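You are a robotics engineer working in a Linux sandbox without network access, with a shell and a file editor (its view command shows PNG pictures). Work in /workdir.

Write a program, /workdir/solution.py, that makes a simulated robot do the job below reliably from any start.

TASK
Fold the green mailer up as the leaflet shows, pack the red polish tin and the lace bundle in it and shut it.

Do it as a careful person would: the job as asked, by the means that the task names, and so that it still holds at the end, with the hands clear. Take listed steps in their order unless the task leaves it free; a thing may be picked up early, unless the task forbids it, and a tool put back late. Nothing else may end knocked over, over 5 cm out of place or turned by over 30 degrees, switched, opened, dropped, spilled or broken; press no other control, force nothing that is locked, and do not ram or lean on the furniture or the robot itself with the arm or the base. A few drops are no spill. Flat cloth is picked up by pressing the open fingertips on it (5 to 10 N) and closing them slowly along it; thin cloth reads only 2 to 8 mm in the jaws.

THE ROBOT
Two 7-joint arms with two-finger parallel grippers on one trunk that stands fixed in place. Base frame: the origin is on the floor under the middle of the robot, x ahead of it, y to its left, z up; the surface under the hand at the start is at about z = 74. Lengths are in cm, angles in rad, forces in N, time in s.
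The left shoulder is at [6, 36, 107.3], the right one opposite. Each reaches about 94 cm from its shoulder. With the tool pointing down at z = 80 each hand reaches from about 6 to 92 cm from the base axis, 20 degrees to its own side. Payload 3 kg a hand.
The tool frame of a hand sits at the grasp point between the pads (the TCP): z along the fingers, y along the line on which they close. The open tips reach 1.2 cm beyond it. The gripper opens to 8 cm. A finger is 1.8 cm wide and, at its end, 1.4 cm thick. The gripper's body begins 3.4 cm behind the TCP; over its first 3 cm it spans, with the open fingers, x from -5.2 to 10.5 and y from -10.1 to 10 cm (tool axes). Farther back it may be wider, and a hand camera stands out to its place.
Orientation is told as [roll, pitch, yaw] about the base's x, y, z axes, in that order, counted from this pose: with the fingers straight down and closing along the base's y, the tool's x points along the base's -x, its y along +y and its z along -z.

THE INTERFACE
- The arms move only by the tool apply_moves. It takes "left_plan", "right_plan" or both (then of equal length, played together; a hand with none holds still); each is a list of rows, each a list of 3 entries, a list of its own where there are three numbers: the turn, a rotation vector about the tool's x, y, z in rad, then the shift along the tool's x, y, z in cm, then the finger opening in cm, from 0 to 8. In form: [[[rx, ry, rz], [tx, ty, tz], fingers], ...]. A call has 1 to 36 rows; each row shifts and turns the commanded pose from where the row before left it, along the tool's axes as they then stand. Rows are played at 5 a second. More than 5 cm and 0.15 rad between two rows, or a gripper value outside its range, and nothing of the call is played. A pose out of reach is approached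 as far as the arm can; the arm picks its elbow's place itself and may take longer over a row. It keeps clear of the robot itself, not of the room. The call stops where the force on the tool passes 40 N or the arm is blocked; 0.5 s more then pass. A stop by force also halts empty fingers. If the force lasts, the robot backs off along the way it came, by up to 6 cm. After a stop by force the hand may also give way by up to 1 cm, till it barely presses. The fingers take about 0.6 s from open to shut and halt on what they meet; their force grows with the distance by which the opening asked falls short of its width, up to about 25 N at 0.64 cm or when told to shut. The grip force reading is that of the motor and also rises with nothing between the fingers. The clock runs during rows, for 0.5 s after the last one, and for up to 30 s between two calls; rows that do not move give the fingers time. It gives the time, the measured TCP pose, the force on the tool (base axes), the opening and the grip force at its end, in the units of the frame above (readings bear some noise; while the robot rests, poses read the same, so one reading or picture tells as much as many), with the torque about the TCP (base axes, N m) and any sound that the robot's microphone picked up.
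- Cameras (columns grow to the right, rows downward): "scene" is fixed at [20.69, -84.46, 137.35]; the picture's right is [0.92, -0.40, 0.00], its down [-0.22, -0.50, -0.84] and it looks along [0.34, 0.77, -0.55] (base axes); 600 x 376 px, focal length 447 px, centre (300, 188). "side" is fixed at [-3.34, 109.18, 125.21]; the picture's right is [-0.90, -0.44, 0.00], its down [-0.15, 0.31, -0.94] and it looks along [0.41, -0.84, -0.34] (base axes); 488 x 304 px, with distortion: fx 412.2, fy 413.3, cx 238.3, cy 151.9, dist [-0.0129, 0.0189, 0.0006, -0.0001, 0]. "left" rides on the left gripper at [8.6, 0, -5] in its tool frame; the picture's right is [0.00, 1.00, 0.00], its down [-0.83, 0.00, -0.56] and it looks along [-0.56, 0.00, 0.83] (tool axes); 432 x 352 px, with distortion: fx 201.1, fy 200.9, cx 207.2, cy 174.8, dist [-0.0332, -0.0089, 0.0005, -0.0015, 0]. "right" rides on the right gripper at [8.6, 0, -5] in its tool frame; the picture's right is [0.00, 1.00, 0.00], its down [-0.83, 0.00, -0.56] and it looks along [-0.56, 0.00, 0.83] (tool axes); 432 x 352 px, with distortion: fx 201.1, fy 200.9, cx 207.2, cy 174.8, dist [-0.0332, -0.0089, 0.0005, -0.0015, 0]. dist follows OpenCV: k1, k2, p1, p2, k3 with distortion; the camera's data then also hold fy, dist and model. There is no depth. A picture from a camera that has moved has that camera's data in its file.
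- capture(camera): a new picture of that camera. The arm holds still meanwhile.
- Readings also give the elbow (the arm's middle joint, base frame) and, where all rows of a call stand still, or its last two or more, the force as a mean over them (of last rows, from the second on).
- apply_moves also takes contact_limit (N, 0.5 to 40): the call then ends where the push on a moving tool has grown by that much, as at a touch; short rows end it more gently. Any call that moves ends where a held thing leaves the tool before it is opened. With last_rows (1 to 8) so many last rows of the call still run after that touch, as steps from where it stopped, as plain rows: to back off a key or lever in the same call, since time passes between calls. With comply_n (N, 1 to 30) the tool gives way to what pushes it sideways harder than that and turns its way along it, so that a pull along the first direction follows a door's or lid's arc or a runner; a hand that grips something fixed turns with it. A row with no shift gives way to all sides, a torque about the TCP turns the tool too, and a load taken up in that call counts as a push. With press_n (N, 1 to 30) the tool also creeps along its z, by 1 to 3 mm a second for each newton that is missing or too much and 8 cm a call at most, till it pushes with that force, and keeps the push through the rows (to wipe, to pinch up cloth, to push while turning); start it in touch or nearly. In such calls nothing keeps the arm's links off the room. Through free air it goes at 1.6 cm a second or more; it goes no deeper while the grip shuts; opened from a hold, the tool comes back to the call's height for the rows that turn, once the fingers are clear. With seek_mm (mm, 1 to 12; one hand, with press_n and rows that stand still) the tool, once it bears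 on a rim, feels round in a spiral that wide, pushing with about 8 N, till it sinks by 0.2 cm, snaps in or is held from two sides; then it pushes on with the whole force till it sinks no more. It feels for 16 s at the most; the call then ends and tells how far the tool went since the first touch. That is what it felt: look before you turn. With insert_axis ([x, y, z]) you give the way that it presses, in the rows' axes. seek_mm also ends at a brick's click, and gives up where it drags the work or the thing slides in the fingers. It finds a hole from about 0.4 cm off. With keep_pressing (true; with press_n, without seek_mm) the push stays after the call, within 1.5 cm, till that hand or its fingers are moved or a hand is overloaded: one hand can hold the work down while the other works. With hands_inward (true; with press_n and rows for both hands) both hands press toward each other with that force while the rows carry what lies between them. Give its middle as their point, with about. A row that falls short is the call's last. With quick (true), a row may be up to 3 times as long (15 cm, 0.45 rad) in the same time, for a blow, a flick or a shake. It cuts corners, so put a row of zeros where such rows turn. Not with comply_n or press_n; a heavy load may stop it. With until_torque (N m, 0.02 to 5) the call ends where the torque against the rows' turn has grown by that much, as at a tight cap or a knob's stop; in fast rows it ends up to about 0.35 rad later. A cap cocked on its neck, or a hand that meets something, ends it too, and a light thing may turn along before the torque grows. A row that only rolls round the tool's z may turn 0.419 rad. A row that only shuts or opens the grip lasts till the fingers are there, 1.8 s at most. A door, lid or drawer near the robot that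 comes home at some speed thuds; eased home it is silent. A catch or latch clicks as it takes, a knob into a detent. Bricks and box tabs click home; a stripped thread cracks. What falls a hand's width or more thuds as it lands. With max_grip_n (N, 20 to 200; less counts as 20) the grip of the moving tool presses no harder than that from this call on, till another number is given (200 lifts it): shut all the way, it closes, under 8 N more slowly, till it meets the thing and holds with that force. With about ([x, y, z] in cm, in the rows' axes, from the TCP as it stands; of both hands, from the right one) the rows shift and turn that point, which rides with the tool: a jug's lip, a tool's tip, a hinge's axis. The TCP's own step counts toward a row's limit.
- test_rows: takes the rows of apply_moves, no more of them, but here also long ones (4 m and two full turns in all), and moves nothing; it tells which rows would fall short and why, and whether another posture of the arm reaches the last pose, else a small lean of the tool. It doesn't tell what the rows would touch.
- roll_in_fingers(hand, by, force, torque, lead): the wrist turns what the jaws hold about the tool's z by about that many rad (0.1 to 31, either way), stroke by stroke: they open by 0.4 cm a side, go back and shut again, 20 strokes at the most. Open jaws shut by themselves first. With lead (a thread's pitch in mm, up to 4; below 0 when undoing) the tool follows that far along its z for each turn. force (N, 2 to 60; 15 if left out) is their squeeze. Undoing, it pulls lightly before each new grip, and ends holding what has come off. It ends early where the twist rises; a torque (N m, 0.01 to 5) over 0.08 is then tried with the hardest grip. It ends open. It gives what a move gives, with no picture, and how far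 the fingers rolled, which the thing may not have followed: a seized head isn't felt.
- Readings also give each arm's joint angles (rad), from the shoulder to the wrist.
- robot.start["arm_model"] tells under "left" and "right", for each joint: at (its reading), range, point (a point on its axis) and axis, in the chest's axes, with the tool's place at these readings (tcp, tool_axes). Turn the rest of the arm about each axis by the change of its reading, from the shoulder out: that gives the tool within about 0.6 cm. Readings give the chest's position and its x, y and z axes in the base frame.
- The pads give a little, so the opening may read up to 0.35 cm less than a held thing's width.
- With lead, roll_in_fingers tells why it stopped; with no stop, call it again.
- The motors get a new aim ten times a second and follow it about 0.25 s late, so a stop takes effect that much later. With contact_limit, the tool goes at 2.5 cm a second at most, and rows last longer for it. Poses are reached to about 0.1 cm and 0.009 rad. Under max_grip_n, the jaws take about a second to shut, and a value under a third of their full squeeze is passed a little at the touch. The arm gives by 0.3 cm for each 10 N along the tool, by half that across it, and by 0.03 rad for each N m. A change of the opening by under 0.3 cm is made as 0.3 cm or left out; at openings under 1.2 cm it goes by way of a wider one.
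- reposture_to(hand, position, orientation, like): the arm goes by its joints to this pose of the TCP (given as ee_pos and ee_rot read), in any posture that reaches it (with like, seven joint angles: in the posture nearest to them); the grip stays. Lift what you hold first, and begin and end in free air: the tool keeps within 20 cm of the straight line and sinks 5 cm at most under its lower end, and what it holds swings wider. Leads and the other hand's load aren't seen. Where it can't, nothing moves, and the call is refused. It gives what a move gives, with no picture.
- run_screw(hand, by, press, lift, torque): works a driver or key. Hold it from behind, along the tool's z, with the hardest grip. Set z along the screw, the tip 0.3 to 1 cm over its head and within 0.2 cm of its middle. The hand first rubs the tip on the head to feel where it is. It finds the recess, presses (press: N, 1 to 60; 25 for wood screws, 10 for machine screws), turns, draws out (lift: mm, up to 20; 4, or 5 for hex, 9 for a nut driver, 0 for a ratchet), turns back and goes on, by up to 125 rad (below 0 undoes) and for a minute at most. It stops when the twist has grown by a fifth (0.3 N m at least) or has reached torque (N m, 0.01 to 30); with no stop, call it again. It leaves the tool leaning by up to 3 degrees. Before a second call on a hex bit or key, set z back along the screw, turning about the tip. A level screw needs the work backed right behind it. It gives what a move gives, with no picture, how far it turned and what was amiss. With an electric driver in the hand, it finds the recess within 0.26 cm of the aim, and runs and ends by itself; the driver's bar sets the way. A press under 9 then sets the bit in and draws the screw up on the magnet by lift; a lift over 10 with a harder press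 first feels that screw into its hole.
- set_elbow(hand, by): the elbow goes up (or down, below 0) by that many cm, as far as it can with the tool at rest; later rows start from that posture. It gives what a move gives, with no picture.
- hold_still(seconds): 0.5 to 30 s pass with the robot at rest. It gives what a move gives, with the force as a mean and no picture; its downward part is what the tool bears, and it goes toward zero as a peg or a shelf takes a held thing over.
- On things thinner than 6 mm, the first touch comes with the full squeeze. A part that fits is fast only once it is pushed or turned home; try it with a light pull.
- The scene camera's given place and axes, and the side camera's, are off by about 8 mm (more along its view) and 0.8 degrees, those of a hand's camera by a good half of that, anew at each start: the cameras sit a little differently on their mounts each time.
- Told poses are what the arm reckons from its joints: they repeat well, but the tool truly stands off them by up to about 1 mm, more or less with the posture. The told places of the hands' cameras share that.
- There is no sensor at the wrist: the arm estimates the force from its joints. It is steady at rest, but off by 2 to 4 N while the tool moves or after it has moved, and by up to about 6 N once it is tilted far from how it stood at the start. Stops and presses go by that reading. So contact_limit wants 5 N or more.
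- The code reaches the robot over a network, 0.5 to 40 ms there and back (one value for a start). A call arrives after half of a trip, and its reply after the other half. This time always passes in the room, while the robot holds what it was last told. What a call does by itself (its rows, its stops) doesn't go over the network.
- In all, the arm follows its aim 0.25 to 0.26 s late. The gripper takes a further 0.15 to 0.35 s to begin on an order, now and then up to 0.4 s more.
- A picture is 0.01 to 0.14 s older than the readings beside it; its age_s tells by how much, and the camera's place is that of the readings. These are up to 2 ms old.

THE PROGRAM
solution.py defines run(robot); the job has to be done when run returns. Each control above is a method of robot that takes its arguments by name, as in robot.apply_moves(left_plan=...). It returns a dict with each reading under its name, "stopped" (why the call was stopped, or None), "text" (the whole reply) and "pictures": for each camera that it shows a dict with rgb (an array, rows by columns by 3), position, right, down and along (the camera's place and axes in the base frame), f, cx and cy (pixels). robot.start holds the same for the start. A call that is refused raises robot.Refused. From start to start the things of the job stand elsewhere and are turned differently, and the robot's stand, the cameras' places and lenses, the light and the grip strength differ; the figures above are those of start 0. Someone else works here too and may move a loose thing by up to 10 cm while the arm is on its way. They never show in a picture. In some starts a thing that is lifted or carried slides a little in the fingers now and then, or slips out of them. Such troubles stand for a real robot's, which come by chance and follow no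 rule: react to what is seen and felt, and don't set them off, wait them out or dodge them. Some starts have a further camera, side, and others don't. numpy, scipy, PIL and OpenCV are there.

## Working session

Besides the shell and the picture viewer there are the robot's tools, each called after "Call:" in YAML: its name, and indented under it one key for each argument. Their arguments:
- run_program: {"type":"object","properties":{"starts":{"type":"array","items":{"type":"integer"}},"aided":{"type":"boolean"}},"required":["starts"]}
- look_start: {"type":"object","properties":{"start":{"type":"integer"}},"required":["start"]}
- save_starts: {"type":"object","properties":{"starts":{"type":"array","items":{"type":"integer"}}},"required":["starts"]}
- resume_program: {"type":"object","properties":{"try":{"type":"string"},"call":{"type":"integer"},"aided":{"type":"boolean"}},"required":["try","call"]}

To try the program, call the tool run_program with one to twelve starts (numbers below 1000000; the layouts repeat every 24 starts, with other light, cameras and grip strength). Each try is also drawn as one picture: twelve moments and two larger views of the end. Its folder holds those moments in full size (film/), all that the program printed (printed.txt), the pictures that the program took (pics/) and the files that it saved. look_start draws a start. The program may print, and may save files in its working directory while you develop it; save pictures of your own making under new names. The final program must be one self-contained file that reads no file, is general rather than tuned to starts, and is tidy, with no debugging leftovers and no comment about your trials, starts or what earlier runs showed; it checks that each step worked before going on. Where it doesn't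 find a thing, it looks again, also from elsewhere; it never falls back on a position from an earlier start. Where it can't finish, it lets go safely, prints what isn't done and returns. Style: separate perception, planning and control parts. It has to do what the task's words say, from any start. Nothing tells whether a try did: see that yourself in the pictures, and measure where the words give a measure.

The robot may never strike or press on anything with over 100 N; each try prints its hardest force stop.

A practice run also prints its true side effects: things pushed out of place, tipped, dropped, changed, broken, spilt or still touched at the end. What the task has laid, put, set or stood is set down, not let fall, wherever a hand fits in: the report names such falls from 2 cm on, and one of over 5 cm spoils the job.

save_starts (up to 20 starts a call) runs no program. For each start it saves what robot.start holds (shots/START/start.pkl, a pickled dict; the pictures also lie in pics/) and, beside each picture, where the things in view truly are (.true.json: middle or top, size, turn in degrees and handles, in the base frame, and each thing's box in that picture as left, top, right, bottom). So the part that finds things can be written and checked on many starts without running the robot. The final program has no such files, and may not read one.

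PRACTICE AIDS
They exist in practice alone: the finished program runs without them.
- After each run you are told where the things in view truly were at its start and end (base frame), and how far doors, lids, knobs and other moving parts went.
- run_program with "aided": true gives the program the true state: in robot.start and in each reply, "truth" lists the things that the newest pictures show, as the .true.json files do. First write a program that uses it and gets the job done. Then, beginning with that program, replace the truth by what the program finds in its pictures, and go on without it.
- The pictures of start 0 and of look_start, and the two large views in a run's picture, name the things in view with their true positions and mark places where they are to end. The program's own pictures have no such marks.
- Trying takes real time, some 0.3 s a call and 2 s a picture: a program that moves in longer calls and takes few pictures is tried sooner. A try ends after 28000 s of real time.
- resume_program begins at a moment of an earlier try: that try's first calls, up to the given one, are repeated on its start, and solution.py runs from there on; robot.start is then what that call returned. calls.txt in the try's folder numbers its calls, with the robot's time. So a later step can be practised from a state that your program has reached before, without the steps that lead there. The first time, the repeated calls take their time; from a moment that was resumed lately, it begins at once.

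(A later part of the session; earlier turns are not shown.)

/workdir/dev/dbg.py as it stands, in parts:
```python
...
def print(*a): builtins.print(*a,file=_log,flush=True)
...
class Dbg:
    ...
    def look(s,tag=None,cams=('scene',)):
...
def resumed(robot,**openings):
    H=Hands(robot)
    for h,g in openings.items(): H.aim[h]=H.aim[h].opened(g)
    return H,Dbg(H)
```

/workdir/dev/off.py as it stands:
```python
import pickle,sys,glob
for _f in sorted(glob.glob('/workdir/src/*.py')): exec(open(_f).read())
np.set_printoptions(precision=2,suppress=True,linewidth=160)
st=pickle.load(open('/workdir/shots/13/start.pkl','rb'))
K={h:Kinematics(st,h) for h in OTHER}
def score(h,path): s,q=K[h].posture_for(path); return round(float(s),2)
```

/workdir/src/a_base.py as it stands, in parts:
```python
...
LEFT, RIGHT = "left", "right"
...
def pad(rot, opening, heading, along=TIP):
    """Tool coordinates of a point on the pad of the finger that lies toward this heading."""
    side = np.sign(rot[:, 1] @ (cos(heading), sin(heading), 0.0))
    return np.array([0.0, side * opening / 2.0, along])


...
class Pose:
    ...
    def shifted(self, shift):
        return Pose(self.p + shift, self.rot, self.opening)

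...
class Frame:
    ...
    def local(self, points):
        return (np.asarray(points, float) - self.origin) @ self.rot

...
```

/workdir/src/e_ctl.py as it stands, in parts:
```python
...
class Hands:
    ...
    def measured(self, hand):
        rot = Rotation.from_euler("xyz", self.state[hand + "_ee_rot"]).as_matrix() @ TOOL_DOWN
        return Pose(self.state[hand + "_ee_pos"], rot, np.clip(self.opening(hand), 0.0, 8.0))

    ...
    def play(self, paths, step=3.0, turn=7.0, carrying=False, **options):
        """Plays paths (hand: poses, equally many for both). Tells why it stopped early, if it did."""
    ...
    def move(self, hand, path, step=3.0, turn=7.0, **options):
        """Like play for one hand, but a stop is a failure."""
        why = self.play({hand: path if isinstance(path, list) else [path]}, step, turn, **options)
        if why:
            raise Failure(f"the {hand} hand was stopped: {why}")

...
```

```bash
cd /workdir; cat dev/steps.py; cat dev/mk.sh; cat dev/last.sh; cat dev/sd.py
```

```text
def make_handle(H,D,s,G,cam=180,x=1):
    M=D.look('start'); me,ot=HAND_ON[s],HAND_ON[-s]
    hold=base_hold(M,x,-3*s,-90*s,15,5.6)
    H.fly(ot,[hold],100); H.move(ot,hold.raised(.7)); H.tare(ot); H.move(ot,hold,.2); H.press(ot,14)
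    C=Crease(M,90*s,ROLL,-s*x,cam); grip=C.pinch(4.6,55)
    H.fly(me,[C.at(6.8,1,3),grip,M.carried(grip,G)],100); H.move(me,C.at(6.8,1,3)); H.tare(me); H.move(me,C.at(6.8,-.05,2.6),.25)
    H.move(me,C.at(5.65,-.05,2.6),.2); H.move(me,[C.at(5.6,.6,2.6),C.at(5.45,1.5,2.6)],.4)
    m=H.measured(me); y=s*M.local(m.p+m.rot@pad(m.rot,8,M.heading+90*s))[1]
    H.move(me,[C.at(6.5,1.5,2.6),C.at(6.5,-.05,2.6)],.5); M2=D.look('down'); print('pad',y,'edge',s*M.local(M2.world((x,s*22.8,0)))[1])
    C.box=M=M2; H.press(ot,20); H.move(me,C.at(5.82,-.05,2.6),.2); D.look('pushed')
    H.move(me,[C.at(5.82-h*h/22,h,2.6+h*3) for h in (.5,1,1.5,2,2.5,3)],.5); D.look('up3')
    H.move(me,[C.at(4.6,3.8,20),C.at(3.8,4.5,28),C.pad(5.7,55,35)],.6); D.look('up')
    H.move(me,C.closing(4.6,55),1); M=D.look('gripped'); grip=H.aim[me]
    H.rise(ot,100)
    H.move(me,[M.carried(grip.raised(.4),M.toward(G,f)) for f in (0,.25,.5,.75,1)],1.5,4); H.move(me,H.aim[me].raised(-.4)); return D.look('dragged')

def front_wall(H,D,s):
    M=D.look(); me,ot=HAND_ON[-s],HAND_ON[s]; grip=H.aim[ot]
    C=Crease(M,180,BASE_X,5.5*s,-90*s); under=lambda g: C.at(4.25,1.6,40,g); out=C.at(7.8,1.6,40)
    H.fly(me,[out,under(8)]+[C.pinch(4.35,t) for t in (55,90,122)],95); H.move(me,out); H.tare(me)
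    H.move(ot,tilted(M,grip,180,11.9,8).raised(7),1); D.look('tilted'); print(M.local(D.T['front wall']['centre']))
    H.move(me,under(8),1); low=tilted(M,grip,180,11.9,6).raised(4.2); H.move(ot,low,.7); D.look('propped'); print(M.local(D.T['front wall']['centre']))
    H.move(me,[under(g) for g in (7,6,5,4,3,2.4,1.8,1.8,1.8)]); D.look('caught'); print(M.local(D.T['front wall']['centre']))
    low=low.opened(6); H.move(ot,[low]*3+[low.backed(5),low.backed(5).shifted(M.rot@(0,8*s,8))],2); D.look('freed'); print(M.local(D.T['front wall']['centre']))
    p=C.pinch(4.35,57).raised(.4); H.move(me,p.opened(1.8),.7); H.move(me,[p]*4); D.look('pinched'); print(M.local(D.T['front wall']['pivot']))
    H.move(me,[C.pinch(4.35,t) for t in (60,68,76,84,90)]); M2=D.look(90);  print(M.local(D.T['front wall']['pivot']))
    H.move(me,[C.pinch(4.2,t) for t in (98,106,114,122)]); D.look(122);  print(M.local(D.T['front wall']['pivot']))
    H.move(me,[C.pinch(4.35,t) for t in (114,106,98,90,82,74,68)]); p=C.pinch(4.35,68,4); H.move(me,[p,p,p,p.backed(5)]); return D.look('front done')

def held(H,me,ot,n,path,step,turn=7):
    for p in path:
        for _ in range(3):
            why=H.play({me:p},step,turn)
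            if not why: break
            print('   STOP',why[:90]); H.press(ot,n); p=p[-1:]

def back_wall(H,D):
    M=D.look(); me,ot=LEFT,RIGHT
    rot=lean(0,4)@down(180); hold=M.pose((-.5,-5.3,.3-lowest_tip(rot,5.6)),rot,5.6)
    H.fly(ot,[hold],90); H.move(ot,hold.raised(.7)); H.tare(ot); H.move(ot,hold,.2); H.press(ot,14)
    C=Crease(M,0,BASE_X,-5,90); L=FLAP_TIP-BASE_X
    stroke=lambda:[C.pad(L-.1,t,22,8,-.3) for t in range(7,68,6)]+[C.pad(L-1.5,t,max(0,90-t)) for t in range(73,140,6)]
    H.fly(me,[C.at(L+.8,1,3)]+stroke(),95); H.move(me,C.at(L+.8,1,3)); H.tare(me); H.move(me,C.at(L+.8,-.05,2.6),.25)
    H.move(me,C.at(L-.35,-.05,2.6),.2); H.move(me,[C.at(L-.4,.6,2.6),C.at(L-.45,1.6,2.6)],.4,3); D.look('lift'); H.press(ot,17)
    held(H,me,ot,17,[[C.pad(L-.4,t,2.6) for t in range(6,46,3)]],1.25); D.look(45)
    H.move(me,[C.pad(L-.3,39,2.6),C.pad(L+1,31,2.6),C.pad(L+2,7,22,8,-.3)],2); M=C.box=D.look('dropped'); st=stroke()
    hold2=base_hold(M,0,-15,-90,18,7)
    H.fly(ot,[hold2],87); H.move(ot,hold2.raised(.7)); H.tare(ot); H.move(ot,hold2,.2); H.press(ot,15)
    for i in range(0,len(st),4): held(H,me,ot,15,[st[i:i+4]],1.5); D.look(7+6*i+18)
    H.move(me,[C.pad(L-1.5,t,max(0,90-t)) for t in range(133,66,-6)]); H.move(me,H.aim[me].backed(5)); D.look('back released'); H.move(ot,H.aim[ot].backed(8)); return D.look('back done')

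def ear_path(M,e,s):
    rot=lean(90*s,56)@down(-90*s); gs=(8,8,8,6,4,3) if e>0 else (2,)*6
    pts=((9.5,15.8,6.8),(9.5,13.3,3.4),(4.6,13.2,3.3),(3,12.2,3.3),(1.9,10.6,3.5),(1.5,8.4,3.6))
    P=[M.pose((e*x,s*y,z),rot,g,pad(rot,1,90-90*e)*(1,g,1)) for (x,y,z),g in zip(pts,gs)]
    return P

def hold_base(H,M,ot,x,y,n=14,g=6,h=TRAVEL):
    hold=base_hold(M,x,y,180,0 if x<-1 else -4,g)
    H.fly(ot,[hold],h); H.move(ot,hold.raised(.7)); H.tare(ot); H.move(ot,hold,.2); H.press(ot,n)

def ears(H,D,s):
    M=D.look('ears',('scene','left','right')); me,ot=HAND_ON[s],HAND_ON[-s]
    H.park(me); hold_base(H,M,ot,-2,-4.5*s)
    for e in (1,-1):
        P=ear_path(M,e,s)
        if e>0: H.fly(me,P+ear_path(M,-1,s)); H.tare(me)
        H.move(me,P[:2],2)
        for p in P[2:]: held(H,me,ot,14,[[p]],.8); D.look(e,('scene',me))
        H.move(me,P[-1].backed(7).raised(2),2); D.look('free',('scene',me))
        if e>0: H.move(me,ear_path(M,-1,s)[0].raised(1))
    H.rise(ot,92)


class Side(Crease):
    def __init__(s,M,side,x,cam): Crease.__init__(s,M,90*side,BASE_Y,-side*x,cam)
    def inner(s,a,d,g=0):
        p=polar(polar(polar((0,AXIS),6.29,a),.68,a+d/2),4.6,a+d); return s.at(*p,90-a-d,0,0).opened(g)
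    def hook(s,a,d,g):
        p=polar(polar(polar((0,AXIS),6.29,a),.68,a+d/2),4.6,a+d-2); return s.at(*p,90-a-d,g,0)
    def near(s,out,up,g,roll=0):
        """inner pad tip on the point"""
        return s.at(out+g*cos(roll),up-g*sin(roll),roll,g)

def front_hold(M,s,y=6,pitch=10): 
    C=Crease(M,180,BASE_X,y*s,-90*s); return lambda t,g=0: C.pinch(4.35,t,g).pitched(pitch)

def take_front(H,D,s,y=6,pitch=10):
    M=D.look('take',('scene','left','right')); ot=HAND_ON[-s]; F=front_hold(M,s,y,pitch)
    H.fly(ot,[F(60,4).backed(5),F(60),F(90)]); H.move(ot,F(60,4).backed(5)); H.tare(ot); H.move(ot,F(60,4),1.5); H.move(ot,[F(60,1.5)]*3+[F(60)]*4); D.look('front held'); return M,F

def raise_side(H,D,M,F,s,end,tilt=7,x=0,cam=180):
    me,ot=HAND_ON[s],HAND_ON[-s]; C=Side(M,s,x,cam)
    hook=[C.pad(r,t,38) for r,t in ((11,14),(10.8,22),(10.6,30),(10.4,38))]; up=[C.inner(a,d) for a,d in ((38,18),(50,14),(62,10),(74,6),(86,0),(98,-8),(110,-16)) if a<end]+[C.inner(end,min(0,(90-end)*.8))]
    H.fly(me,[C.at(15,1.6,38)]+hook+up); H.move(me,C.at(15,1.6,38)); H.tare(me)
    if tilt: H.move(ot,tilted(M,F(60),90*s,-BASE_Y,tilt),1,3); D.look('tilted')
    H.move(me,C.at(11,1.6,38),1)
    if tilt: H.move(ot,F(60),1,3); D.look('propped')
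    H.move(me,hook,1); D.look('hooked')
    H.move(me,[C.hook(38,18,g) for g in (8,6.5,5,3.5,2,1.5,1.5)]+[C.inner(38,18)]*3,1); D.look('pinched')
    for p in up[1:]: H.move(me,p,.8,5); D.look('raise',('scene',))
    return C

def lid_hold(M,s):
    """pinch on the lid's upper corner on side s"""
    C=Crease(M,0,BASE_X,7.9*s,-90*s)
    return lambda t,l,g=0: C.at(*polar(polar((0,AXIS),6.3,t),10.1,t+l),90-t-l,0,0).opened(g).pitched(-45)

def roller(M,s):
    def P(x,y,z,roll,psi=0,g=8):
        rot=yaw(-psi*s)@lean(180,roll)@down(90*s)
        return M.pose((x,y*s,z),rot,g,pad(rot,g,-psi*s))
    return P
ROLL1=((-3,19,9.5,25),(-3,9.5,9.5,25),(-3,6.8,8.8,25),(-3,5.4,7.5,25),(1.45,5.4,7.5,25),(1.6,5.4,5.6,22),(1.7,5.9,4.4,20),(1.7,7.0,4.4,20),(1.7,7.6,4.4,20))
#!/bin/bash
# solution.py = src parts + debug helpers + test read from stdin
cd /workdir; cat src/*.py dev/dbg.py dev/steps.py - > solution.py; python3 -m py_compile solution.py
#!/bin/bash
for d in $(ls -d /workdir/runs/* | tail -${1:-1}); do echo $d calls $(tail -1 $d/calls.txt | cut -d' ' -f1); tail -5 $d/printed.txt; f=$(find $d -name log.txt); [ -n "$f" ] && cat $f; done
exec(open('/workdir/dev/off.py').read())
sys.path.insert(0,'/workdir/dev'); import geo
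from functools import lru_cache
from scipy.spatial import ConvexHull
import itertools
O=Frame((0,0,0),0)
@lru_cache(None)
def hulls(g): return {n:np.unique(ConvexHull(V).equations.round(4),axis=0) for n,V in geo.hand(np.zeros(3),np.eye(3),g).items()}
@lru_cache(None)
def hpts(g):
    out=[]
    for n,V in geo.hand(np.zeros(3),np.eye(3),g).items():
        for a,b in itertools.combinations(V,2):
            if n in('l6','l7') and np.linalg.norm((a-b)[:2])>3: continue
            out+=[a+(b-a)*t for t in np.linspace(0,1,int(np.linalg.norm(a-b)/1.5)+2)]
    return np.unique(np.array(out).round(1),axis=0)
def hand_pts(p): return hpts(round(p.opening*2)/2)@p.rot.T+p.p
@lru_cache(None)
def ppts(n):
    V=np.array(geo.P[n][3],float); out=[]
    for a,b in zip(V,np.roll(V,1,0)): out+=[a+(b-a)*t for t in np.linspace(0,1,int(np.linalg.norm(a-b)/.5)+2)]
    g=np.array([(x,y) for x in np.arange(V[:,0].min(),V[:,0].max(),1) for y in np.arange(V[:,1].min(),V[:,1].max(),1)])
    E=ConvexHull(V).equations; g=g[(g@E[:,:2].T+E[:,2]).max(1)<0]
    P=np.vstack([out,g]); return np.c_[P,np.full(len(P),.15)]
def card(a,skip=()): return {n:geo.put(n,ppts(n),a) for n in geo.P if n not in skip}
def gaps(p,S,parts=None):
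    """{(part,name):gap}"""
    out={}; names=list(S); P=(np.vstack([S[n] for n in names])-p.p)@p.rot; cut=np.cumsum([0]+[len(S[n]) for n in names])[:-1]
    for h,E in hulls(round(p.opening*2)/2).items():
        if parts and h not in parts: continue
        d=np.minimum.reduceat((P@E[:,:3].T+E[:,3]).max(1),cut)
        for n,v in zip(names,d): out[h,n]=v-.15
    for h,V in geo.hand(p.p,p.rot,p.opening).items():
        if not parts or h in parts: out[h,'table']=V[:,2].min()
    return out
def say(G,lim=1.): return ' '.join('%s/%s:%.1f'%(*k,v) for k,v in sorted(G.items(),key=lambda x:x[1]) if v<lim)
def scene(a,*poses):
    S=geo.mailer(a)
    for t,p in zip('LR',poses): S.update(geo.hand(p.p,p.rot,p.opening,t))
    return S
```

```bash
cd /workdir; cat dev/geo.py dev/dbg.py dev/off.py src/c_arm.py; ls start0/pics; ls runs | tail -5
```

```text
import numpy as np, cv2
from scipy.spatial import ConvexHull
from scipy.spatial.transform import Rotation as Rot
R0=np.diag([-1.,1.,-1.])
def Rv(v,d): return Rot.from_rotvec(np.radians(d)*np.array(v,float)).as_matrix()
Rx=lambda d:Rv((1,0,0),d); Ry=lambda d:Rv((0,1,0),d); Rz=lambda d:Rv((0,0,1),d)
rect=lambda a,b,c,d:[(a,c),(b,c),(b,d),(a,d)]
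P={'base':(None,(0,0),(0,1),rect(-5.65,5.65,-9.83,9.83)),'fw':(None,(-5.65,0),(0,1),rect(-11.9,-5.65,-9.49,9.49)),'bw':(None,(5.65,0),(0,-1),rect(5.65,11.95,-9.49,9.49)),
 'lid':('bw',(11.95,0),(0,-1),rect(11.95,22.92,-8.72,8.72)),'tf':('lid',(22.92,0),(0,-1),[(22.92,-8.4),(27.5,-8.4),(28.5,-7),(28.5,7),(27.5,8.4),(22.92,8.4)])}
EAR=[(0,.3),(4.6,.3),(5,.7),(5,4.7),(2.6,6),(0,6.05)]
for n,s in (('l',1),('r',-1)):
    P[n+'fe']=('fw',(0,9.49*s),(s,0),[(-5.65-h,s*(9.49+a)) for a,h in EAR]); P[n+'be']=('bw',(0,9.49*s),(s,0),[(5.65+h,s*(9.49+a)) for a,h in EAR])
    P[n+'ow']=(None,(0,9.83*s),(s,0),rect(-5.55,5.55,9.83*s,16.12*s)); P[n+'wt']=(n+'ow',(0,16.12*s),(s,0),rect(-5.2,5.2,16.12*s,16.8*s))
    P[n+'iw']=(n+'wt',(0,16.8*s),(s,0),[(-5.2,16.8*s),(5.2,16.8*s),(5,22.8*s),(-5,22.8*s)])
    P[n+'lw']=('lid',(0,8.72*s),(s,0),[(x,y*s) for x,y in [(12.3,8.72),(12.7,10.2),(13.6,11.6),(15.2,13),(17.2,14.05),(20.6,14.05),(22.3,8.72)]])
def put(n,V,a):
    V=np.array(V,float)
    while n and n!='base':
        par,pv,ax,_=P[n]; pv=np.array([*pv,.15]); V=pv+(V-pv)@Rv((*ax,0),a.get(n,0)).T; n=par
    return V
def mailer(a): return {n:put(n,[(x,y,z) for x,y in P[n][3] for z in (0,.3)],a) for n in P}
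def box(x,y,z): return [(a,b,c) for a in x for b in y for c in z]
def hand(p,R,g,tag=''):
    S={}
    for n,s in (('f+',1),('f-',-1)):
        S[n]=[(x,s*(g/2+y),z) for x in (-.88,.88) for y,z in ((0,1.2),(1.4,1.2),(2.6,-2.2),(2.6,-3.4),(0,-3.4))]
    S['body']=box((-2.2,2.2),(-10.2,10.2),(-3.4,))+box((-3.2,3.2),(-10.2,10.2),(-7,-10.5))
    S['blk']=box((-5.2,0),(-1.6,1.6),(-4.3,-7.8)); S['cam']=box((8.1,10.5),(-1.3,1.3),(-3.8,-6.6)); S['brk']=box((2,9),(-1,1),(-6.5,-7.5))
    S['l7']=[(4.6*np.cos(t),4.6*np.sin(t),z) for t in np.arange(12)*np.pi/6 for z in (-10.5,-17)]
    S['l6']=[(5.5*np.cos(t),5.5*np.sin(t),z) for t in np.arange(12)*np.pi/6 for z in (-17,-28)]
    return {tag+n:np.array(V,float)@R.T+p for n,V in S.items()}
def dist(A,B):
    """separating-axis gap (negative: overlap)"""
    ha,hb=ConvexHull(A,qhull_options='QJ'),ConvexHull(B,qhull_options='QJ')
    def dirs(h,V):
        e=np.vstack([V[h.simplices[:,i]]-V[h.simplices[:,i-1]] for i in range(3)]); e/=np.linalg.norm(e,axis=1)[:,None]+1e-9
        e*=np.sign(e@[.61,.53,.59])[:,None]; return np.unique(e.round(2),axis=0)
    c=np.cross(dirs(ha,A)[:,None],dirs(hb,B)[None]).reshape(-1,3); N=np.vstack([ha.equations[:,:3],hb.equations[:,:3],c]); l=np.linalg.norm(N,axis=1); N=N[l>.05]/l[l>.05,None]
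    a,b=A@N.T,B@N.T; return np.maximum(a.min(0)-b.max(0),b.min(0)-a.max(0)).max()
def near(H,S,lim=1.,table=True):
    out=[]
    for h,A in H.items():
        if table and A[:,2].min()<lim: out.append((h,'table',round(A[:,2].min(),1)))
        for n,B in S.items():
            if max((A.min(0)-B.max(0)).max(),(B.min(0)-A.max(0)).max())<lim:
                d=dist(A,B)
                if d<lim: out.append((h,n,round(d,1)))
    return ' '.join('%s/%s:%.1f'%o for o in out)
def render(S,az,el,c=(0,0,8),w=50,n=360):
    d=-np.array([np.cos(np.radians(el))*np.cos(np.radians(az)),np.cos(np.radians(el))*np.sin(np.radians(az)),np.sin(np.radians(el))])
    r=np.array([-np.sin(np.radians(az)),np.cos(np.radians(az)),0]); u=np.cross(-d,r); m=int(n*.8)
    X,Y=np.meshgrid((np.arange(n)-n/2)*w/n,-(np.arange(m)-m/2)*w/n); O=np.array(c)+X[...,None]*r+Y[...,None]*u
    Z=np.full((m,n),1e9); I=np.full((m,n,3),235.); ID=np.zeros((m,n),int)
    for k,(name,V) in enumerate(S.items()):
        E=np.unique(ConvexHull(V).equations.round(4),axis=0); q=E[:,:3]@d; q=np.where(abs(q)<1e-6,1e-6,q); T=-(O@E[:,:3].T+E[:,3])/q
        t0=np.where(q<0,T,-1e9); f=t0.argmax(-1); t0=t0.max(-1); t1=np.where(q>0,T,1e9).min(-1); hit=(t0<t1)&(t0<Z)
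        col=(70,170,90) if name in P else (90,120,230) if name[0]=='L' else (230,110,90)
        sh=.55+.45*np.abs(E[:,:3]@(.5*u+.3*r-.8*d)); Z[hit]=t0[hit]; I[hit]=sh[f[hit]][:,None]*col; ID[hit]=k*99+f[hit]+1
    I[1:][ID[1:]!=ID[:-1]]*=.6; I[:,1:][ID[:,1:]!=ID[:,:-1]]*=.6
    return I.astype(np.uint8)
def show(scenes,views=((180,0),(90,0),(180,90),(215,30)),f='tmp/a.png',**k):
    cv2.imwrite(f,np.vstack([np.hstack([render(S,*v,**k) for v in views]) for S in scenes])[...,::-1])
def at(p,R,g,off=(0,0,1.2)): return (np.array(p,float)-R@np.array(off,float),R,g)

# ---- dev only
import builtins, traceback
np.set_printoptions(precision=2, suppress=True, linewidth=170)
_log=open('log.txt','w')
def print(*a): builtins.print(*a,file=_log,flush=True)
_P={'front wall':(None,(-5.65,0),(0,1),(-8.77,0)),'back wall':(None,(5.65,0),(0,-1),(8.8,0)),
 'lid':('back wall',(11.95,0),(0,-1),(17.45,0)),'tuck flap':('lid',(22.92,0),(0,-1),(25.72,0))}
for _n,_s in (('left',1),('right',-1)):
    _P.update({_n+' front ear':('front wall',(-8.87,9.49*_s),(_s,0),(-8.66,12*_s)),_n+' back ear':('back wall',(8.87,9.49*_s),(_s,0),(8.66,12*_s)),
      _n+' outer wall':(None,(0,9.83*_s),(_s,0),(0,12.98*_s)),_n+' wall top':(_n+' outer wall',(0,16.12*_s),(_s,0),(0,16.48*_s)),
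      _n+' inner wall':(_n+' wall top',(0,16.8*_s),(_s,0),(0,19.915*_s)),_n+' lid wing':('lid',(17.26,8.72*_s),(_s,0),(17.48,11.03*_s))})
def _ab(k): return ''.join(w[0] for w in k.split()) if ' ' in k else k
class Dbg:
    """truth helper"""
    def __init__(s,H): s.H=H; s.T={}; s.a={}; s.M=None
    def look(s,tag=None,cams=('scene',)):
        fresh={}
        for c in cams:
            try: rep=s.H.robot.capture(camera=c)
            except s.H.robot.Refused: continue
            for t in rep.get('truth') or []: fresh[t['name'].replace('green mailer ','')]=t
        s.T.update(fresh); a={_ab(k):t['now'] for k,t in fresh.items() if 'now' in t}; s.a.update(a)
        m=fresh.get('green mailer')
        if m:
            th=[]
            for k,t in fresh.items():
                if k in('front wall','back wall','lid','tuck flap'): th.append(np.degrees(np.arctan2(t['axis'][1],t['axis'][0]))-(90 if k=='front wall' else -90))
            s.M=Frame((*m['centre'][:2],74.),m['yaw']+90)
            A=[(0,0)];B=[m['centre'][:2]]
            for k in('front wall','back wall','left outer wall','right outer wall'):
                if k in fresh: A.append(_P[k][1]); B.append(fresh[k]['pivot'][:2])
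            if len(A)>2 and m['tilt']<2:
                A=np.array(A);B=np.array(B); x=A-A.mean(0); c=B-B.mean(0)
                th=np.degrees(np.arctan2((x[:,0]*c[:,1]-x[:,1]*c[:,0]).sum(),(x*c).sum())); th=s.M.heading+np.clip(wrap(th-s.M.heading),-.5,.5)
                s.M=Frame((*(B.mean(0)-yaw(th)[:2,:2]@A.mean(0)),74.),th)
        if tag is not None:
            print(tag,'|',' '.join('%s=%.0f'%(k,v) for k,v in sorted(a.items()) if abs(v)>1.6),'|',('%.1f %.1f z%.1f yaw%.0f tilt%d'%(*m['centre'],m['yaw']+90,m['tilt'])) if m else '?','|',
              *['%s%s/%.2f'%(h[0].upper(),(s.M.rot.T@s.H.force(h)).round().astype(int),s.H.opening(h)) for h in OTHER],'t%.0f'%s.H.state['time_s'])
            builtins.print(repr(dict(tag=str(tag),a=s.a,o=s.M.origin.tolist(),yaw=s.M.heading,**{h:(s.H.measured(h).p.tolist(),s.H.measured(h).rot.tolist(),s.H.opening(h)) for h in OTHER})),file=open('states.txt','a'))
        return s.M
def guarded(f):
    def run(robot):
        try: f(robot)
        except Exception: print(traceback.format_exc()[-700:])
    return run
def resumed(robot,**openings):
    H=Hands(robot)
    for h,g in openings.items(): H.aim[h]=H.aim[h].opened(g)
    return H,Dbg(H)
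import pickle,sys,glob
for _f in sorted(glob.glob('/workdir/src/*.py')): exec(open(_f).read())
np.set_printoptions(precision=2,suppress=True,linewidth=160)
st=pickle.load(open('/workdir/shots/13/start.pkl','rb'))
K={h:Kinematics(st,h) for h in OTHER}
def score(h,path): s,q=K[h].posture_for(path); return round(float(s),2)

# ============================================================================ planning: arms

class Kinematics:
    """One arm, from the model that the robot tells at the start."""

    def __init__(self, start, hand):
        model = start["arm_model"][hand]
        axes, chest = np.array(start["chest axes"]).T, np.array(start["chest position"])
        self.zero, self.limits = np.array(model["at"]), np.array(model["range"])
        self.points = np.array(model["point"]) @ axes.T + chest
        self.axes = np.array(model["axis"]) @ axes.T
        self.axes /= np.linalg.norm(self.axes, axis=1)[:, None]
        self.tcp, self.tool = axes @ model["tcp"] + chest, axes @ np.array(model["tool_axes"]).T
        self.side = 1.0 if hand == LEFT else -1.0

    def forward(self, q):
        rot, shift, points, axes = np.eye(3), np.zeros(3), [], []
        turns = Rotation.from_rotvec(self.axes * (q - self.zero)[:, None]).as_matrix()
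        for turn, point, axis in zip(turns, self.points, self.axes):
            points.append(rot @ point + shift)
            axes.append(rot @ axis)
            shift, rot = shift + rot @ (point - turn @ point), rot @ turn
        return rot @ self.tcp + shift, rot @ self.tool, np.array(points), np.array(axes)

    def solve(self, pose, q, rounds=8, swivel=None):
        """Least joint motion from q to the pose; with swivel, the elbow is drawn that far out."""
        for i in range(rounds):
            p, rot, points, axes = self.forward(q)
            error = np.r_[(pose.p - p) / 30.0, rotvec(pose.rot @ rot.T)]
            steering = swivel is not None and i < rounds - 6
            if np.linalg.norm(error) < 1e-3 and not steering:
                break
            jac = np.vstack([np.cross(axes, p - points).T / 30.0, axes.T])
            inverse = jac.T @ np.linalg.inv(jac @ jac.T + 1e-3 * np.eye(6))
            step = inverse @ error
            if steering:
                step += (np.eye(7) - inverse @ jac)[:, 2] * (swivel - q[2])
            q = np.clip(q + step * min(1.0, 0.5 / (np.abs(step).max() + 1e-9)), *self.limits.T)
        return q, np.linalg.norm(error), points

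    def ease(self, q, points):
        """How far a posture is from joint limits, singular wrists and a low or inward elbow."""
        limit = np.minimum(q - self.limits[:, 0], self.limits[:, 1] - q).min()
        elbow = points[3] - points[0]
        return min(limit + 0.25, 0.8 * q[5], (elbow[2] + 10.0) / 25.0, (self.side * elbow[1] + 25.0) / 25.0)

    def follow(self, q, poses):
        """The worst ease along a path that is tracked from q, and the last posture."""
        worst = 9.0
        for pose in poses:
            q, error, points = self.solve(pose, q)
            worst = min(worst, self.ease(q, points) if error < 4e-3 else -error)
            if worst < 0.0:
                break
        return worst, q

    def posture_for(self, path):
        """The best posture in which to begin a path, with its score (below 0: out of reach)."""
        poses = dense(path[0], path, 8.0, 20.0)
        best = (-9.0, None)
        for swivel in (1.1, 0.7, 0.2):
            for roll, twist in ((-1.0, -2.4), (-1.0, 0.6), (1.0, -0.8)):
                seed = np.array([0.2 - 0.5 * swivel, 0.4 + 0.6 * swivel, swivel, 2.0, roll * swivel, 1.1, twist])
                q, _, _ = self.solve(path[0], seed, 24, swivel)
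                score = self.follow(q, poses)[0]
                if score > best[0] + 0.02:
                    best = (score, q)
            if best[0] > 0.6:
                break
        return best

000_left.json
000_left.png
000_right.json
000_right.png
000_scene.json
000_scene.png
000_side.json
000_side.png
035_start13
036_start13
037_start13
038_start13
039_start13
```

View /workdir/start0/pics/000_scene.png

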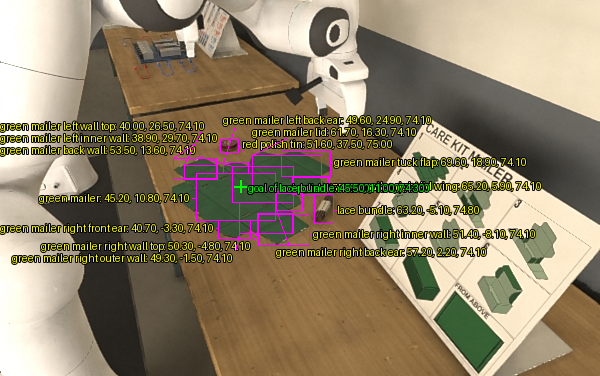

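```bash
cd /workdir; cat dev/mont.py; dev/last.sh; ls runs/039_start13 runs/039_start13/pics | head -60; tail -40 solution.py
```

```text
import sys,glob,cv2,numpy as np
# usage: mont.py run pattern... -> tmp/a.png ; patterns are pic names (prefix)
d=sorted(glob.glob('/workdir/runs/%s*'%sys.argv[1]))[-1]; fs=[f for p in sys.argv[2:] for f in sorted(glob.glob(d+'/pics/'+p+'*.png')+glob.glob(d+'/film/'+p+'*.png'))]
ims=[]
for f in fs:
    im=cv2.imread(f); im=cv2.resize(im,(int(im.shape[1]*300/im.shape[0]),300)); im=(255*(im/255.)**.75).astype(np.uint8); cv2.putText(im,f.split('/')[-1][:-4],(3,14),0,.5,(0,255,255)); ims.append(im)
rows=[];cur=[]
for im in ims:
    if sum(i.shape[1] for i in cur)+im.shape[1]>1480: rows.append(cur);cur=[]
    cur.append(im)
rows.append(cur); rows=[np.hstack(r) for r in rows]; W=max(r.shape[1] for r in rows)
cv2.imwrite('/workdir/tmp/a.png',np.vstack([np.pad(r,((0,0),(0,W-r.shape[1]),(0,0))) for r in rows]))
/workdir/runs/039_start13 calls 376
s | bw=54 fw=90 lbe=86 lfe=89 low=85 lwt=4 rbe=55 rfe=54 | 44.2 6.0 z74.2 yaw-1 tilt0 | L[-1  4  3]/0.29 R[-1 -4 -1]/0.29 t345
front free | bw=54 fw=61 lbe=68 lfe=71 lid=6 liw=15 low=58 lwt=13 rbe=55 rfe=54 row=2 | 44.2 3.2 z74.5 yaw-1 tilt2 | L[ 0  2 -1]/0.29 R[ 1  0 -1]/4.00 t348
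   fly right 0.58 -0.02 [-0.39 -0.16  0.2   2.24  0.73  1.61  1.36]
astride | bw=54 fw=61 lbe=66 lfe=69 lid=6 liw=16 low=56 lwt=14 rbe=55 rlw=-17 | 44.2 3.0 z74.6 yaw-1 tilt2 | L[-1  2  0]/0.29 R[0 0 0]/7.99 t364
lid held | bw=60 fw=61 lbe=69 lfe=70 lid=7 liw=16 low=56 lwt=14 rbe=55 rlw=-17 | 44.2 3.0 z74.6 yaw-1 tilt2 | L[0 2 0]/0.29 R[0 1 1]/0.29 t366
back up | bw=77 fw=60 lbe=80 lfe=71 lid=2 liw=14 low=58 lwt=14 rbe=55 rlw=-17 | 43.5 3.2 z74.6 yaw-3 tilt2 | L[-2  2  0]/0.32 R[ 2 -2 -1]/0.32 t368
released | bw=70 lbe=66 lfe=58 lid=5 liw=12 low=42 lwt=11 rbe=55 rlw=-17 | 42.4 3.2 z74.6 yaw-2 tilt2 | L[2 1 0]/7.99 R[ 0 -1 -1]/0.29 t370
   fly left 0.29 -0.21 [-1.99  1.46  2.07  2.63 -1.34  1.36 -0.9 ]
(-3, 19, 9.5, 25) | bw=68 lbe=64 lfe=57 lid=7 liw=12 low=41 lwt=11 rbe=55 rlw=-17 | 42.2 3.1 z74.6 yaw-2 tilt2 | L[ 0  0 -1]/7.99 R[ 1  1 -2]/0.29 t386
     
(-3, 9.5, 9.5, 25) | bw=68 fw=53 lbe=86 lfe=85 lid=7 liw=18 low=83 lwt=17 rbe=55 rlw=-17 | 42.0 2.5 z74.4 yaw-1 tilt2 | L[0 2 0]/7.99 R[ 0  1 -1]/0.29 t389
     
(-3, 6.8, 8.8, 25) | bw=68 fw=52 lbe=105 lfe=116 lid=7 liw=23 low=96 lwt=22 rbe=55 rlw=-17 | 42.1 2.5 z74.4 yaw-1 tilt2 | L[-2  4  9]/7.99 R[ 0 -1 -2]/0.29 t390
     
(-3, 5.4, 7.5, 25) | bw=76 fw=37 lbe=107 lfe=148 lid=4 liw=31 low=94 lwt=46 rbe=55 rlw=-17 | 43.5 2.1 z74.3 yaw1 tilt1 | L[-8  6 14]/7.99 R[ 3 -4  2]/0.36 t392
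     
(1.45, 5.4, 7.5, 25) | bw=91 fw=37 lbe=90 lfe=151 lid=3 liw=30 llw=-2 low=90 lwt=52 rbe=55 rlw=-17 tf=-4 | 47.7 1.9 z74.2 yaw0 tilt0 | L[-15   8  16]/7.99 R[ 6 -7  4]/0.83 t394
     
(1.6, 5.4, 5.6, 22) | bw=91 fw=17 lbe=89 lfe=92 liw=25 low=88 lwt=91 rbe=55 rlw=-17 tf=-3 | 47.9 2.5 z74.2 yaw-5 tilt0 | L[-7  4  6]/7.99 R[ 6 -2  3]/0.79 t395
     
(1.7, 5.9, 4.4, 20) | bw=91 fw=8 lbe=89 lfe=88 lid=-5 liw=32 low=88 lwt=97 rbe=55 rlw=-17 | 47.1 3.2 z74.1 yaw-10 tilt0 | L[0 2 5]/7.99 R[ 4 -2  4]/0.58 t396
     
(1.7, 7.0, 4.4, 20) | bw=91 fw=9 lbe=89 lfe=88 lid=-6 liw=37 low=88 lwt=98 rbe=55 rlw=-17 | 46.9 3.4 z74.2 yaw-10 tilt0 | L[ 1 -5  2]/7.99 R[1 1 4]/0.58 t396
     
(1.7, 7.6, 4.4, 20) | bw=91 fw=10 lbe=89 lfe=88 lid=-6 liw=45 low=89 lwt=98 rbe=55 rlw=-17 | 46.9 3.4 z74.2 yaw-10 tilt0 | L[ 0 -5  3]/7.99 R[1 3 4]/0.58 t397
     
(1.7, 7.9, 4.4, 20) | bw=91 fw=10 lbe=89 lfe=88 lid=-6 liw=50 low=89 lwt=98 rbe=55 rlw=-17 | 46.9 3.4 z74.1 yaw-10 tilt0 | L[ 2 -6  2]/7.99 R[1 3 5]/0.58 t398
     
(1.7, 8.2, 4.4, 20) | bw=91 fw=10 lbe=90 lfe=88 lid=-6 liw=57 low=89 lwt=98 rbe=55 rlw=-17 | 46.9 3.5 z74.1 yaw-10 tilt0 | L[ 2 -5  2]/7.99 R[1 3 5]/0.58 t399
     
(1.7, 8.5, 4.4, 20) | bw=91 fw=10 lbe=90 lfe=89 lid=-6 liw=62 low=89 lwt=98 rbe=55 rlw=-17 | 46.9 3.5 z74.2 yaw-10 tilt0 | L[ 2 -6  4]/7.99 R[1 4 4]/0.58 t400
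     
runs/039_start13:
calls.txt
film
film.png
log.txt
pics
printed.txt
solution.py
states.txt

runs/039_start13/pics:
358_left.json
358_left.png
359_scene.json
359_scene.png
360_left.json
360_left.png
361_right.json
361_right.png
364_scene.json
364_scene.png
365_right.json
365_right.png
372_scene.json
372_scene.png
373_right.json
373_right.png
375_scene.json
375_scene.png
376_right.json
376_right.png
378_scene.json
378_scene.png
379_right.json
379_right.png
381_scene.json
381_scene.png
382_left.json
382_left.png
389_scene.json
389_scene.png
390_left.json
390_left.png
392_scene.json
392_scene.png
393_left.json
393_left.png
395_scene.json
395_scene.png
396_left.json
396_left.png
398_scene.json
398_scene.png
399_left.json
399_left.png
401_scene.json
401_scene.png
402_left.json
402_left.png
404_scene.json
    C=Crease(M,180,BASE_X,y*s,-90*s); return lambda t,g=0: C.pinch(4.35,t,g).pitched(pitch)

def take_front(H,D,s,y=6,pitch=10):
    M=D.look('take',('scene','left','right')); ot=HAND_ON[-s]; F=front_hold(M,s,y,pitch)
    H.fly(ot,[F(60,4).backed(5),F(60),F(90)]); H.move(ot,F(60,4).backed(5)); H.tare(ot); H.move(ot,F(60,4),1.5); H.move(ot,[F(60,1.5)]*3+[F(60)]*4); D.look('front held'); return M,F

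def raise_side(H,D,M,F,s,end,tilt=7,x=0,cam=180):
    me,ot=HAND_ON[s],HAND_ON[-s]; C=Side(M,s,x,cam)
    hook=[C.pad(r,t,38) for r,t in ((11,14),(10.8,22),(10.6,30),(10.4,38))]; up=[C.inner(a,d) for a,d in ((38,18),(50,14),(62,10),(74,6),(86,0),(98,-8),(110,-16)) if a<end]+[C.inner(end,min(0,(90-end)*.8))]
    H.fly(me,[C.at(15,1.6,38)]+hook+up); H.move(me,C.at(15,1.6,38)); H.tare(me)
    if tilt: H.move(ot,tilted(M,F(60),90*s,-BASE_Y,tilt),1,3); D.look('tilted')
    H.move(me,C.at(11,1.6,38),1)
    if tilt: H.move(ot,F(60),1,3); D.look('propped')
    H.move(me,hook,1); D.look('hooked')
    H.move(me,[C.hook(38,18,g) for g in (8,6.5,5,3.5,2,1.5,1.5)]+[C.inner(38,18)]*3,1); D.look('pinched')
    for p in up[1:]: H.move(me,p,.8,5); D.look('raise',('scene',))
    return C

def lid_hold(M,s):
    """pinch on the lid's upper corner on side s"""
    C=Crease(M,0,BASE_X,7.9*s,-90*s)
    return lambda t,l,g=0: C.at(*polar(polar((0,AXIS),6.3,t),10.1,t+l),90-t-l,0,0).opened(g).pitched(-45)

def roller(M,s):
    def P(x,y,z,roll,psi=0,g=8):
        rot=yaw(-psi*s)@lean(180,roll)@down(90*s)
        return M.pose((x,y*s,z),rot,g,pad(rot,g,-psi*s))
    return P
ROLL1=((-3,19,9.5,25),(-3,9.5,9.5,25),(-3,6.8,8.8,25),(-3,5.4,7.5,25),(1.45,5.4,7.5,25),(1.6,5.4,5.6,22),(1.7,5.9,4.4,20),(1.7,7.0,4.4,20),(1.7,7.6,4.4,20))
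@guarded
def run(robot):
    H,D=resumed(robot,left=0,right=0); s=1; me,ot=LEFT,RIGHT; M=D.look('s',('scene','left','right')); F=front_hold(M,s,7,12)
    H.move(ot,[F(t) for t in (84,76,68)],1,4); p=F(68,4); H.move(ot,[p,p,p,p.backed(5)]); M=D.look('front free',('scene','right'))
    A=lid_hold(M,-s); H.fly(ot,[A(60,7,8).backed(6),A(60,7),A(91,-14)]); H.move(ot,A(60,7,8).backed(6)); H.tare(ot); H.move(ot,A(60,7,8),1.5); D.look('astride',('scene','right'))
    H.move(ot,[A(60,7,g) for g in (6,4,2,1.5,0,0,0,0)]); D.look('lid held',('scene','right'))
    H.move(ot,[A(t,l) for t,l in ((68,4),(76,0),(84,-6),(91,-14))],1,4); M=D.look('back up',('scene','right'))
    p=H.aim[me].opened(8); H.move(me,[p]*3+[p.raised(5)]); D.look('released',('scene','left'))
    P=roller(M,s); H.fly(me,[P(*q) for q in ROLL1],93); H.tare(me)
    for q in ROLL1+((1.7,7.9,4.4,20),(1.7,8.2,4.4,20),(1.7,8.5,4.4,20)):
        H.move(me,P(*q),.7 if q[1]<18 else 2); D.look(q,('scene','left')); print('    ',H.state['text'][-150:] if 'click' in H.state['text'] else '')
```

View /workdir/runs/039_start13/film.png

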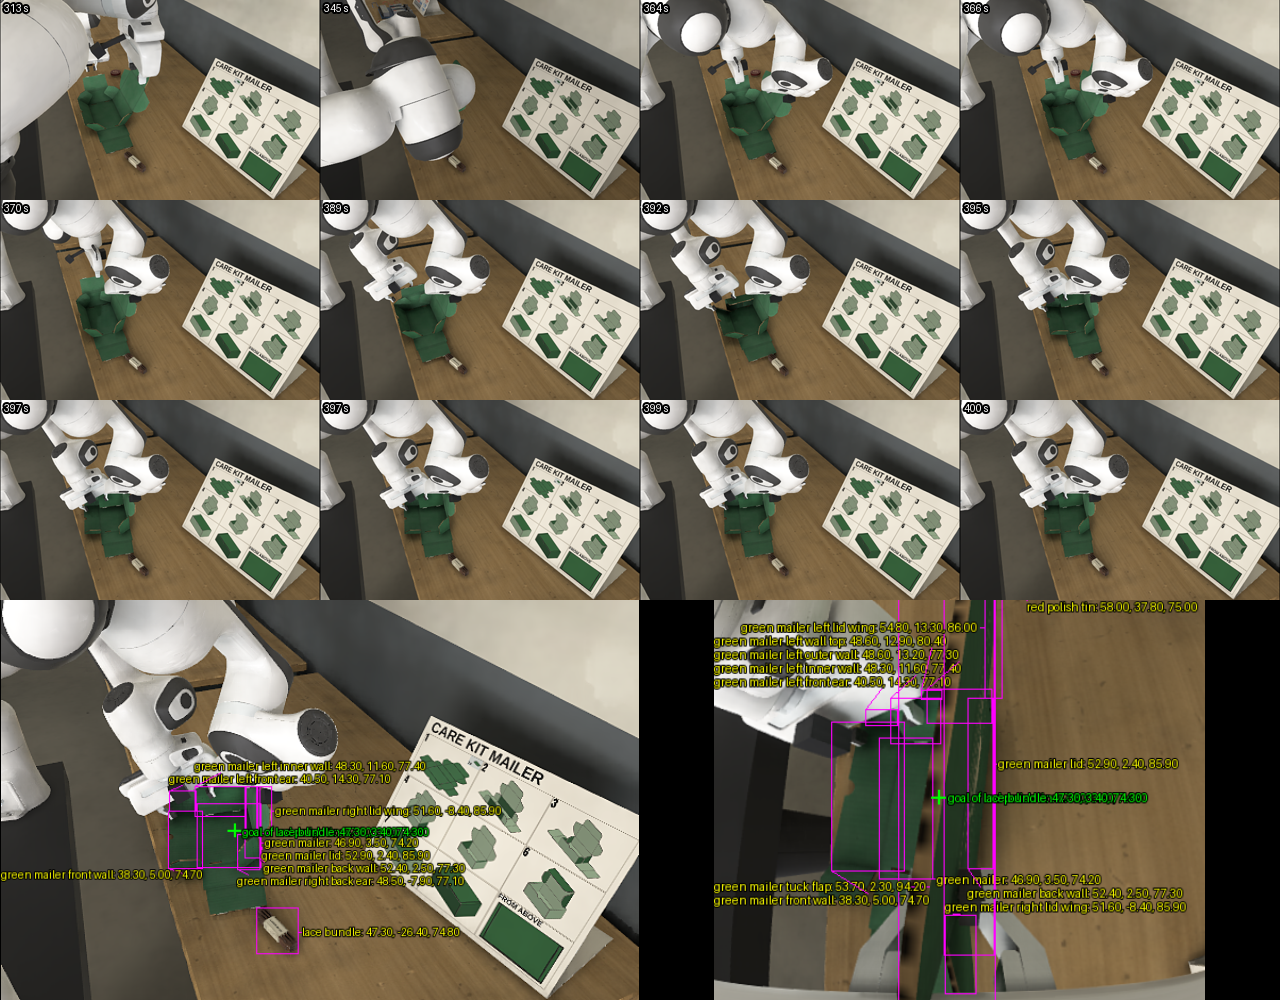

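```bash
cd /workdir; tail -22 runs/038_start13/log.txt | cut -c1-200; tail -3 runs/039_start13/calls.txt; tail -1 runs/039_start13/states.txt
dev/mk.sh <<'E'
@guarded
def run(robot):
    H,D=resumed(robot,left=8,right=0); M=D.look('s',('scene','left','right'))
    for i in range(12):
        why=H.play({LEFT:[H.aim[LEFT].shifted(M.rot@(0,.25,0))]},.3); D.look(i,('scene',)); m=H.measured(LEFT)
        print('   ',why,M.local(m.p+m.rot@pad(m.rot,8,0)),{k:v for k,v in H.state.items() if 'sound' in k or 'hear' in k})
        if 'click' in H.state['text']: print(H.state['text'][-300:])
    H.move(LEFT,H.aim[LEFT].shifted(M.rot@(0,-2,0))); D.look('back',('scene','left')); print(D.T['left inner wall'])
E
```

```text
raise | fw=60 lbe=86 lfe=86 low=84 lwt=4 rbe=55 rfe=54 | 44.2 6.0 z74.2 yaw-1 tilt0 | L[1 5 1]/0.29 R[ 2 -2  1]/0.29 t342
front 90 | fw=89 lbe=86 lfe=89 low=85 lwt=4 rbe=55 rfe=54 | 44.2 6.0 z74.2 yaw-1 tilt0 | L[0 4 2]/0.29 R[ 0 -3 -1]/0.29 t345
released | fw=89 lbe=54 lfe=84 liw=12 low=41 lwt=11 rbe=55 rfe=54 | 44.3 6.1 z74.2 yaw-1 tilt1 | L[ 0  2 -2]/7.99 R[ 1  1 -1]/0.29 t347
(1.2, 9.3) | fw=88 lbe=55 lfe=84 liw=65 low=42 lwt=30 rbe=55 rfe=54 | 44.3 6.1 z74.2 yaw-1 tilt1 | L[1 5 1]/7.99 R[ 1  1 -1]/0.29 t352
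     0.0 []
(-1.3, 9.3) | fw=89 lbe=69 lfe=87 liw=64 low=59 lwt=28 rbe=55 rfe=54 | 44.3 6.1 z74.2 yaw-1 tilt1 | L[2 3 0]/7.99 R[ 1  0 -1]/0.29 t354
     0.0 []
(-2.8, 8.3) | fw=89 lbe=74 lfe=87 liw=71 low=67 lwt=28 rbe=55 rfe=54 | 44.3 6.1 z74.2 yaw-1 tilt1 | L[1 2 1]/7.99 R[1 1 0]/0.29 t355
     0.1 []
(-3.6, 6.7) | bw=53 fw=89 lbe=88 lfe=88 liw=86 low=78 lwt=15 rbe=55 rfe=54 | 44.3 6.1 z74.2 yaw-1 tilt0 | L[-3 -3 14]/6.12 R[ 3  3 -4]/0.29 t356
     2.7 []
ast):
  File "solution.py", line 426, in run
    try: f(robot)
         ~^^^^^^^
  File "solution.py", line 544, in run
    p=C.near(o,u,max(g,1)).opened(g); H.move(me,[p]*(3 if u<3 else 1),.7); D.look((o,u),('scene','left')); print('    ',H.state['left_finger_force'],[ (k,v) for k,v in H.state.items() if 'sound' in k]
                                      ~~~~~~^^^^^^^^^^^^^^^^^^^^^^^^^^^^^
  File "solution.py", line 285, in move
    raise Failure(f"the {hand} hand was stopped: {why}")
<run_path>.Failure: the left hand was stopped: stopped in row 3 (left hand): the force on the tool passed its limit at 54 N (the readings are from after the stop); the commanded pose is now the measur

374 399.6 s apply_moves
375 399.6 s capture
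376 399.6 s capture
{'tag': '(1.7, 8.5, 4.4, 20)', 'a': {'liw': 62.5, 'rfe': 54.4, 'lwt': 98.4, 'fw': 9.6, 'low': 89.1, 'lfe': 88.7, 'row': 1.6, 'lbe': 89.5, 'rwt': 0.1, 'rbe': 54.9, 'llw': -1.0, 'riw': 0.0, 'bw': 90.9, 'lid': -6.1, 'rlw': -17.1, 'tf': -1.5}, 'o': [46.89711807761495, 3.5050365063712063, 74.0], 'yaw': -10.027025979538024, 'left': ([41.62, 11.63, 78.29], [[0.054177135026936385, 0.9366160171140983, 0.34614343056830676], [0.9985313405398315, -0.05081780647981343, -0.01878064174375113], [2.7755575615628914e-17, 0.3466525451080712, -0.937993610303448]], 7.99), 'right': ([52.05, -4.68, 90.57], [[0.17809998416822626, 0.9750201464985959, -0.13272569292015002], [0.6969039018008503, -0.029757736857186856, 0.7165468782653992], [0.6946980259753356, -0.2201140409401336, -0.6847951968924555]], 0.58)}
```

Call:
resume_program:
  try: "039"
  call: 376
  aided: true

```text
refused: try: one of 028_start13, 029_start13, 030_start13, 031_start13, 032_start13, 033_start13, 034_start13, 035_start13, 036_start13, 037_start13, 038_start13, 039_start13
```

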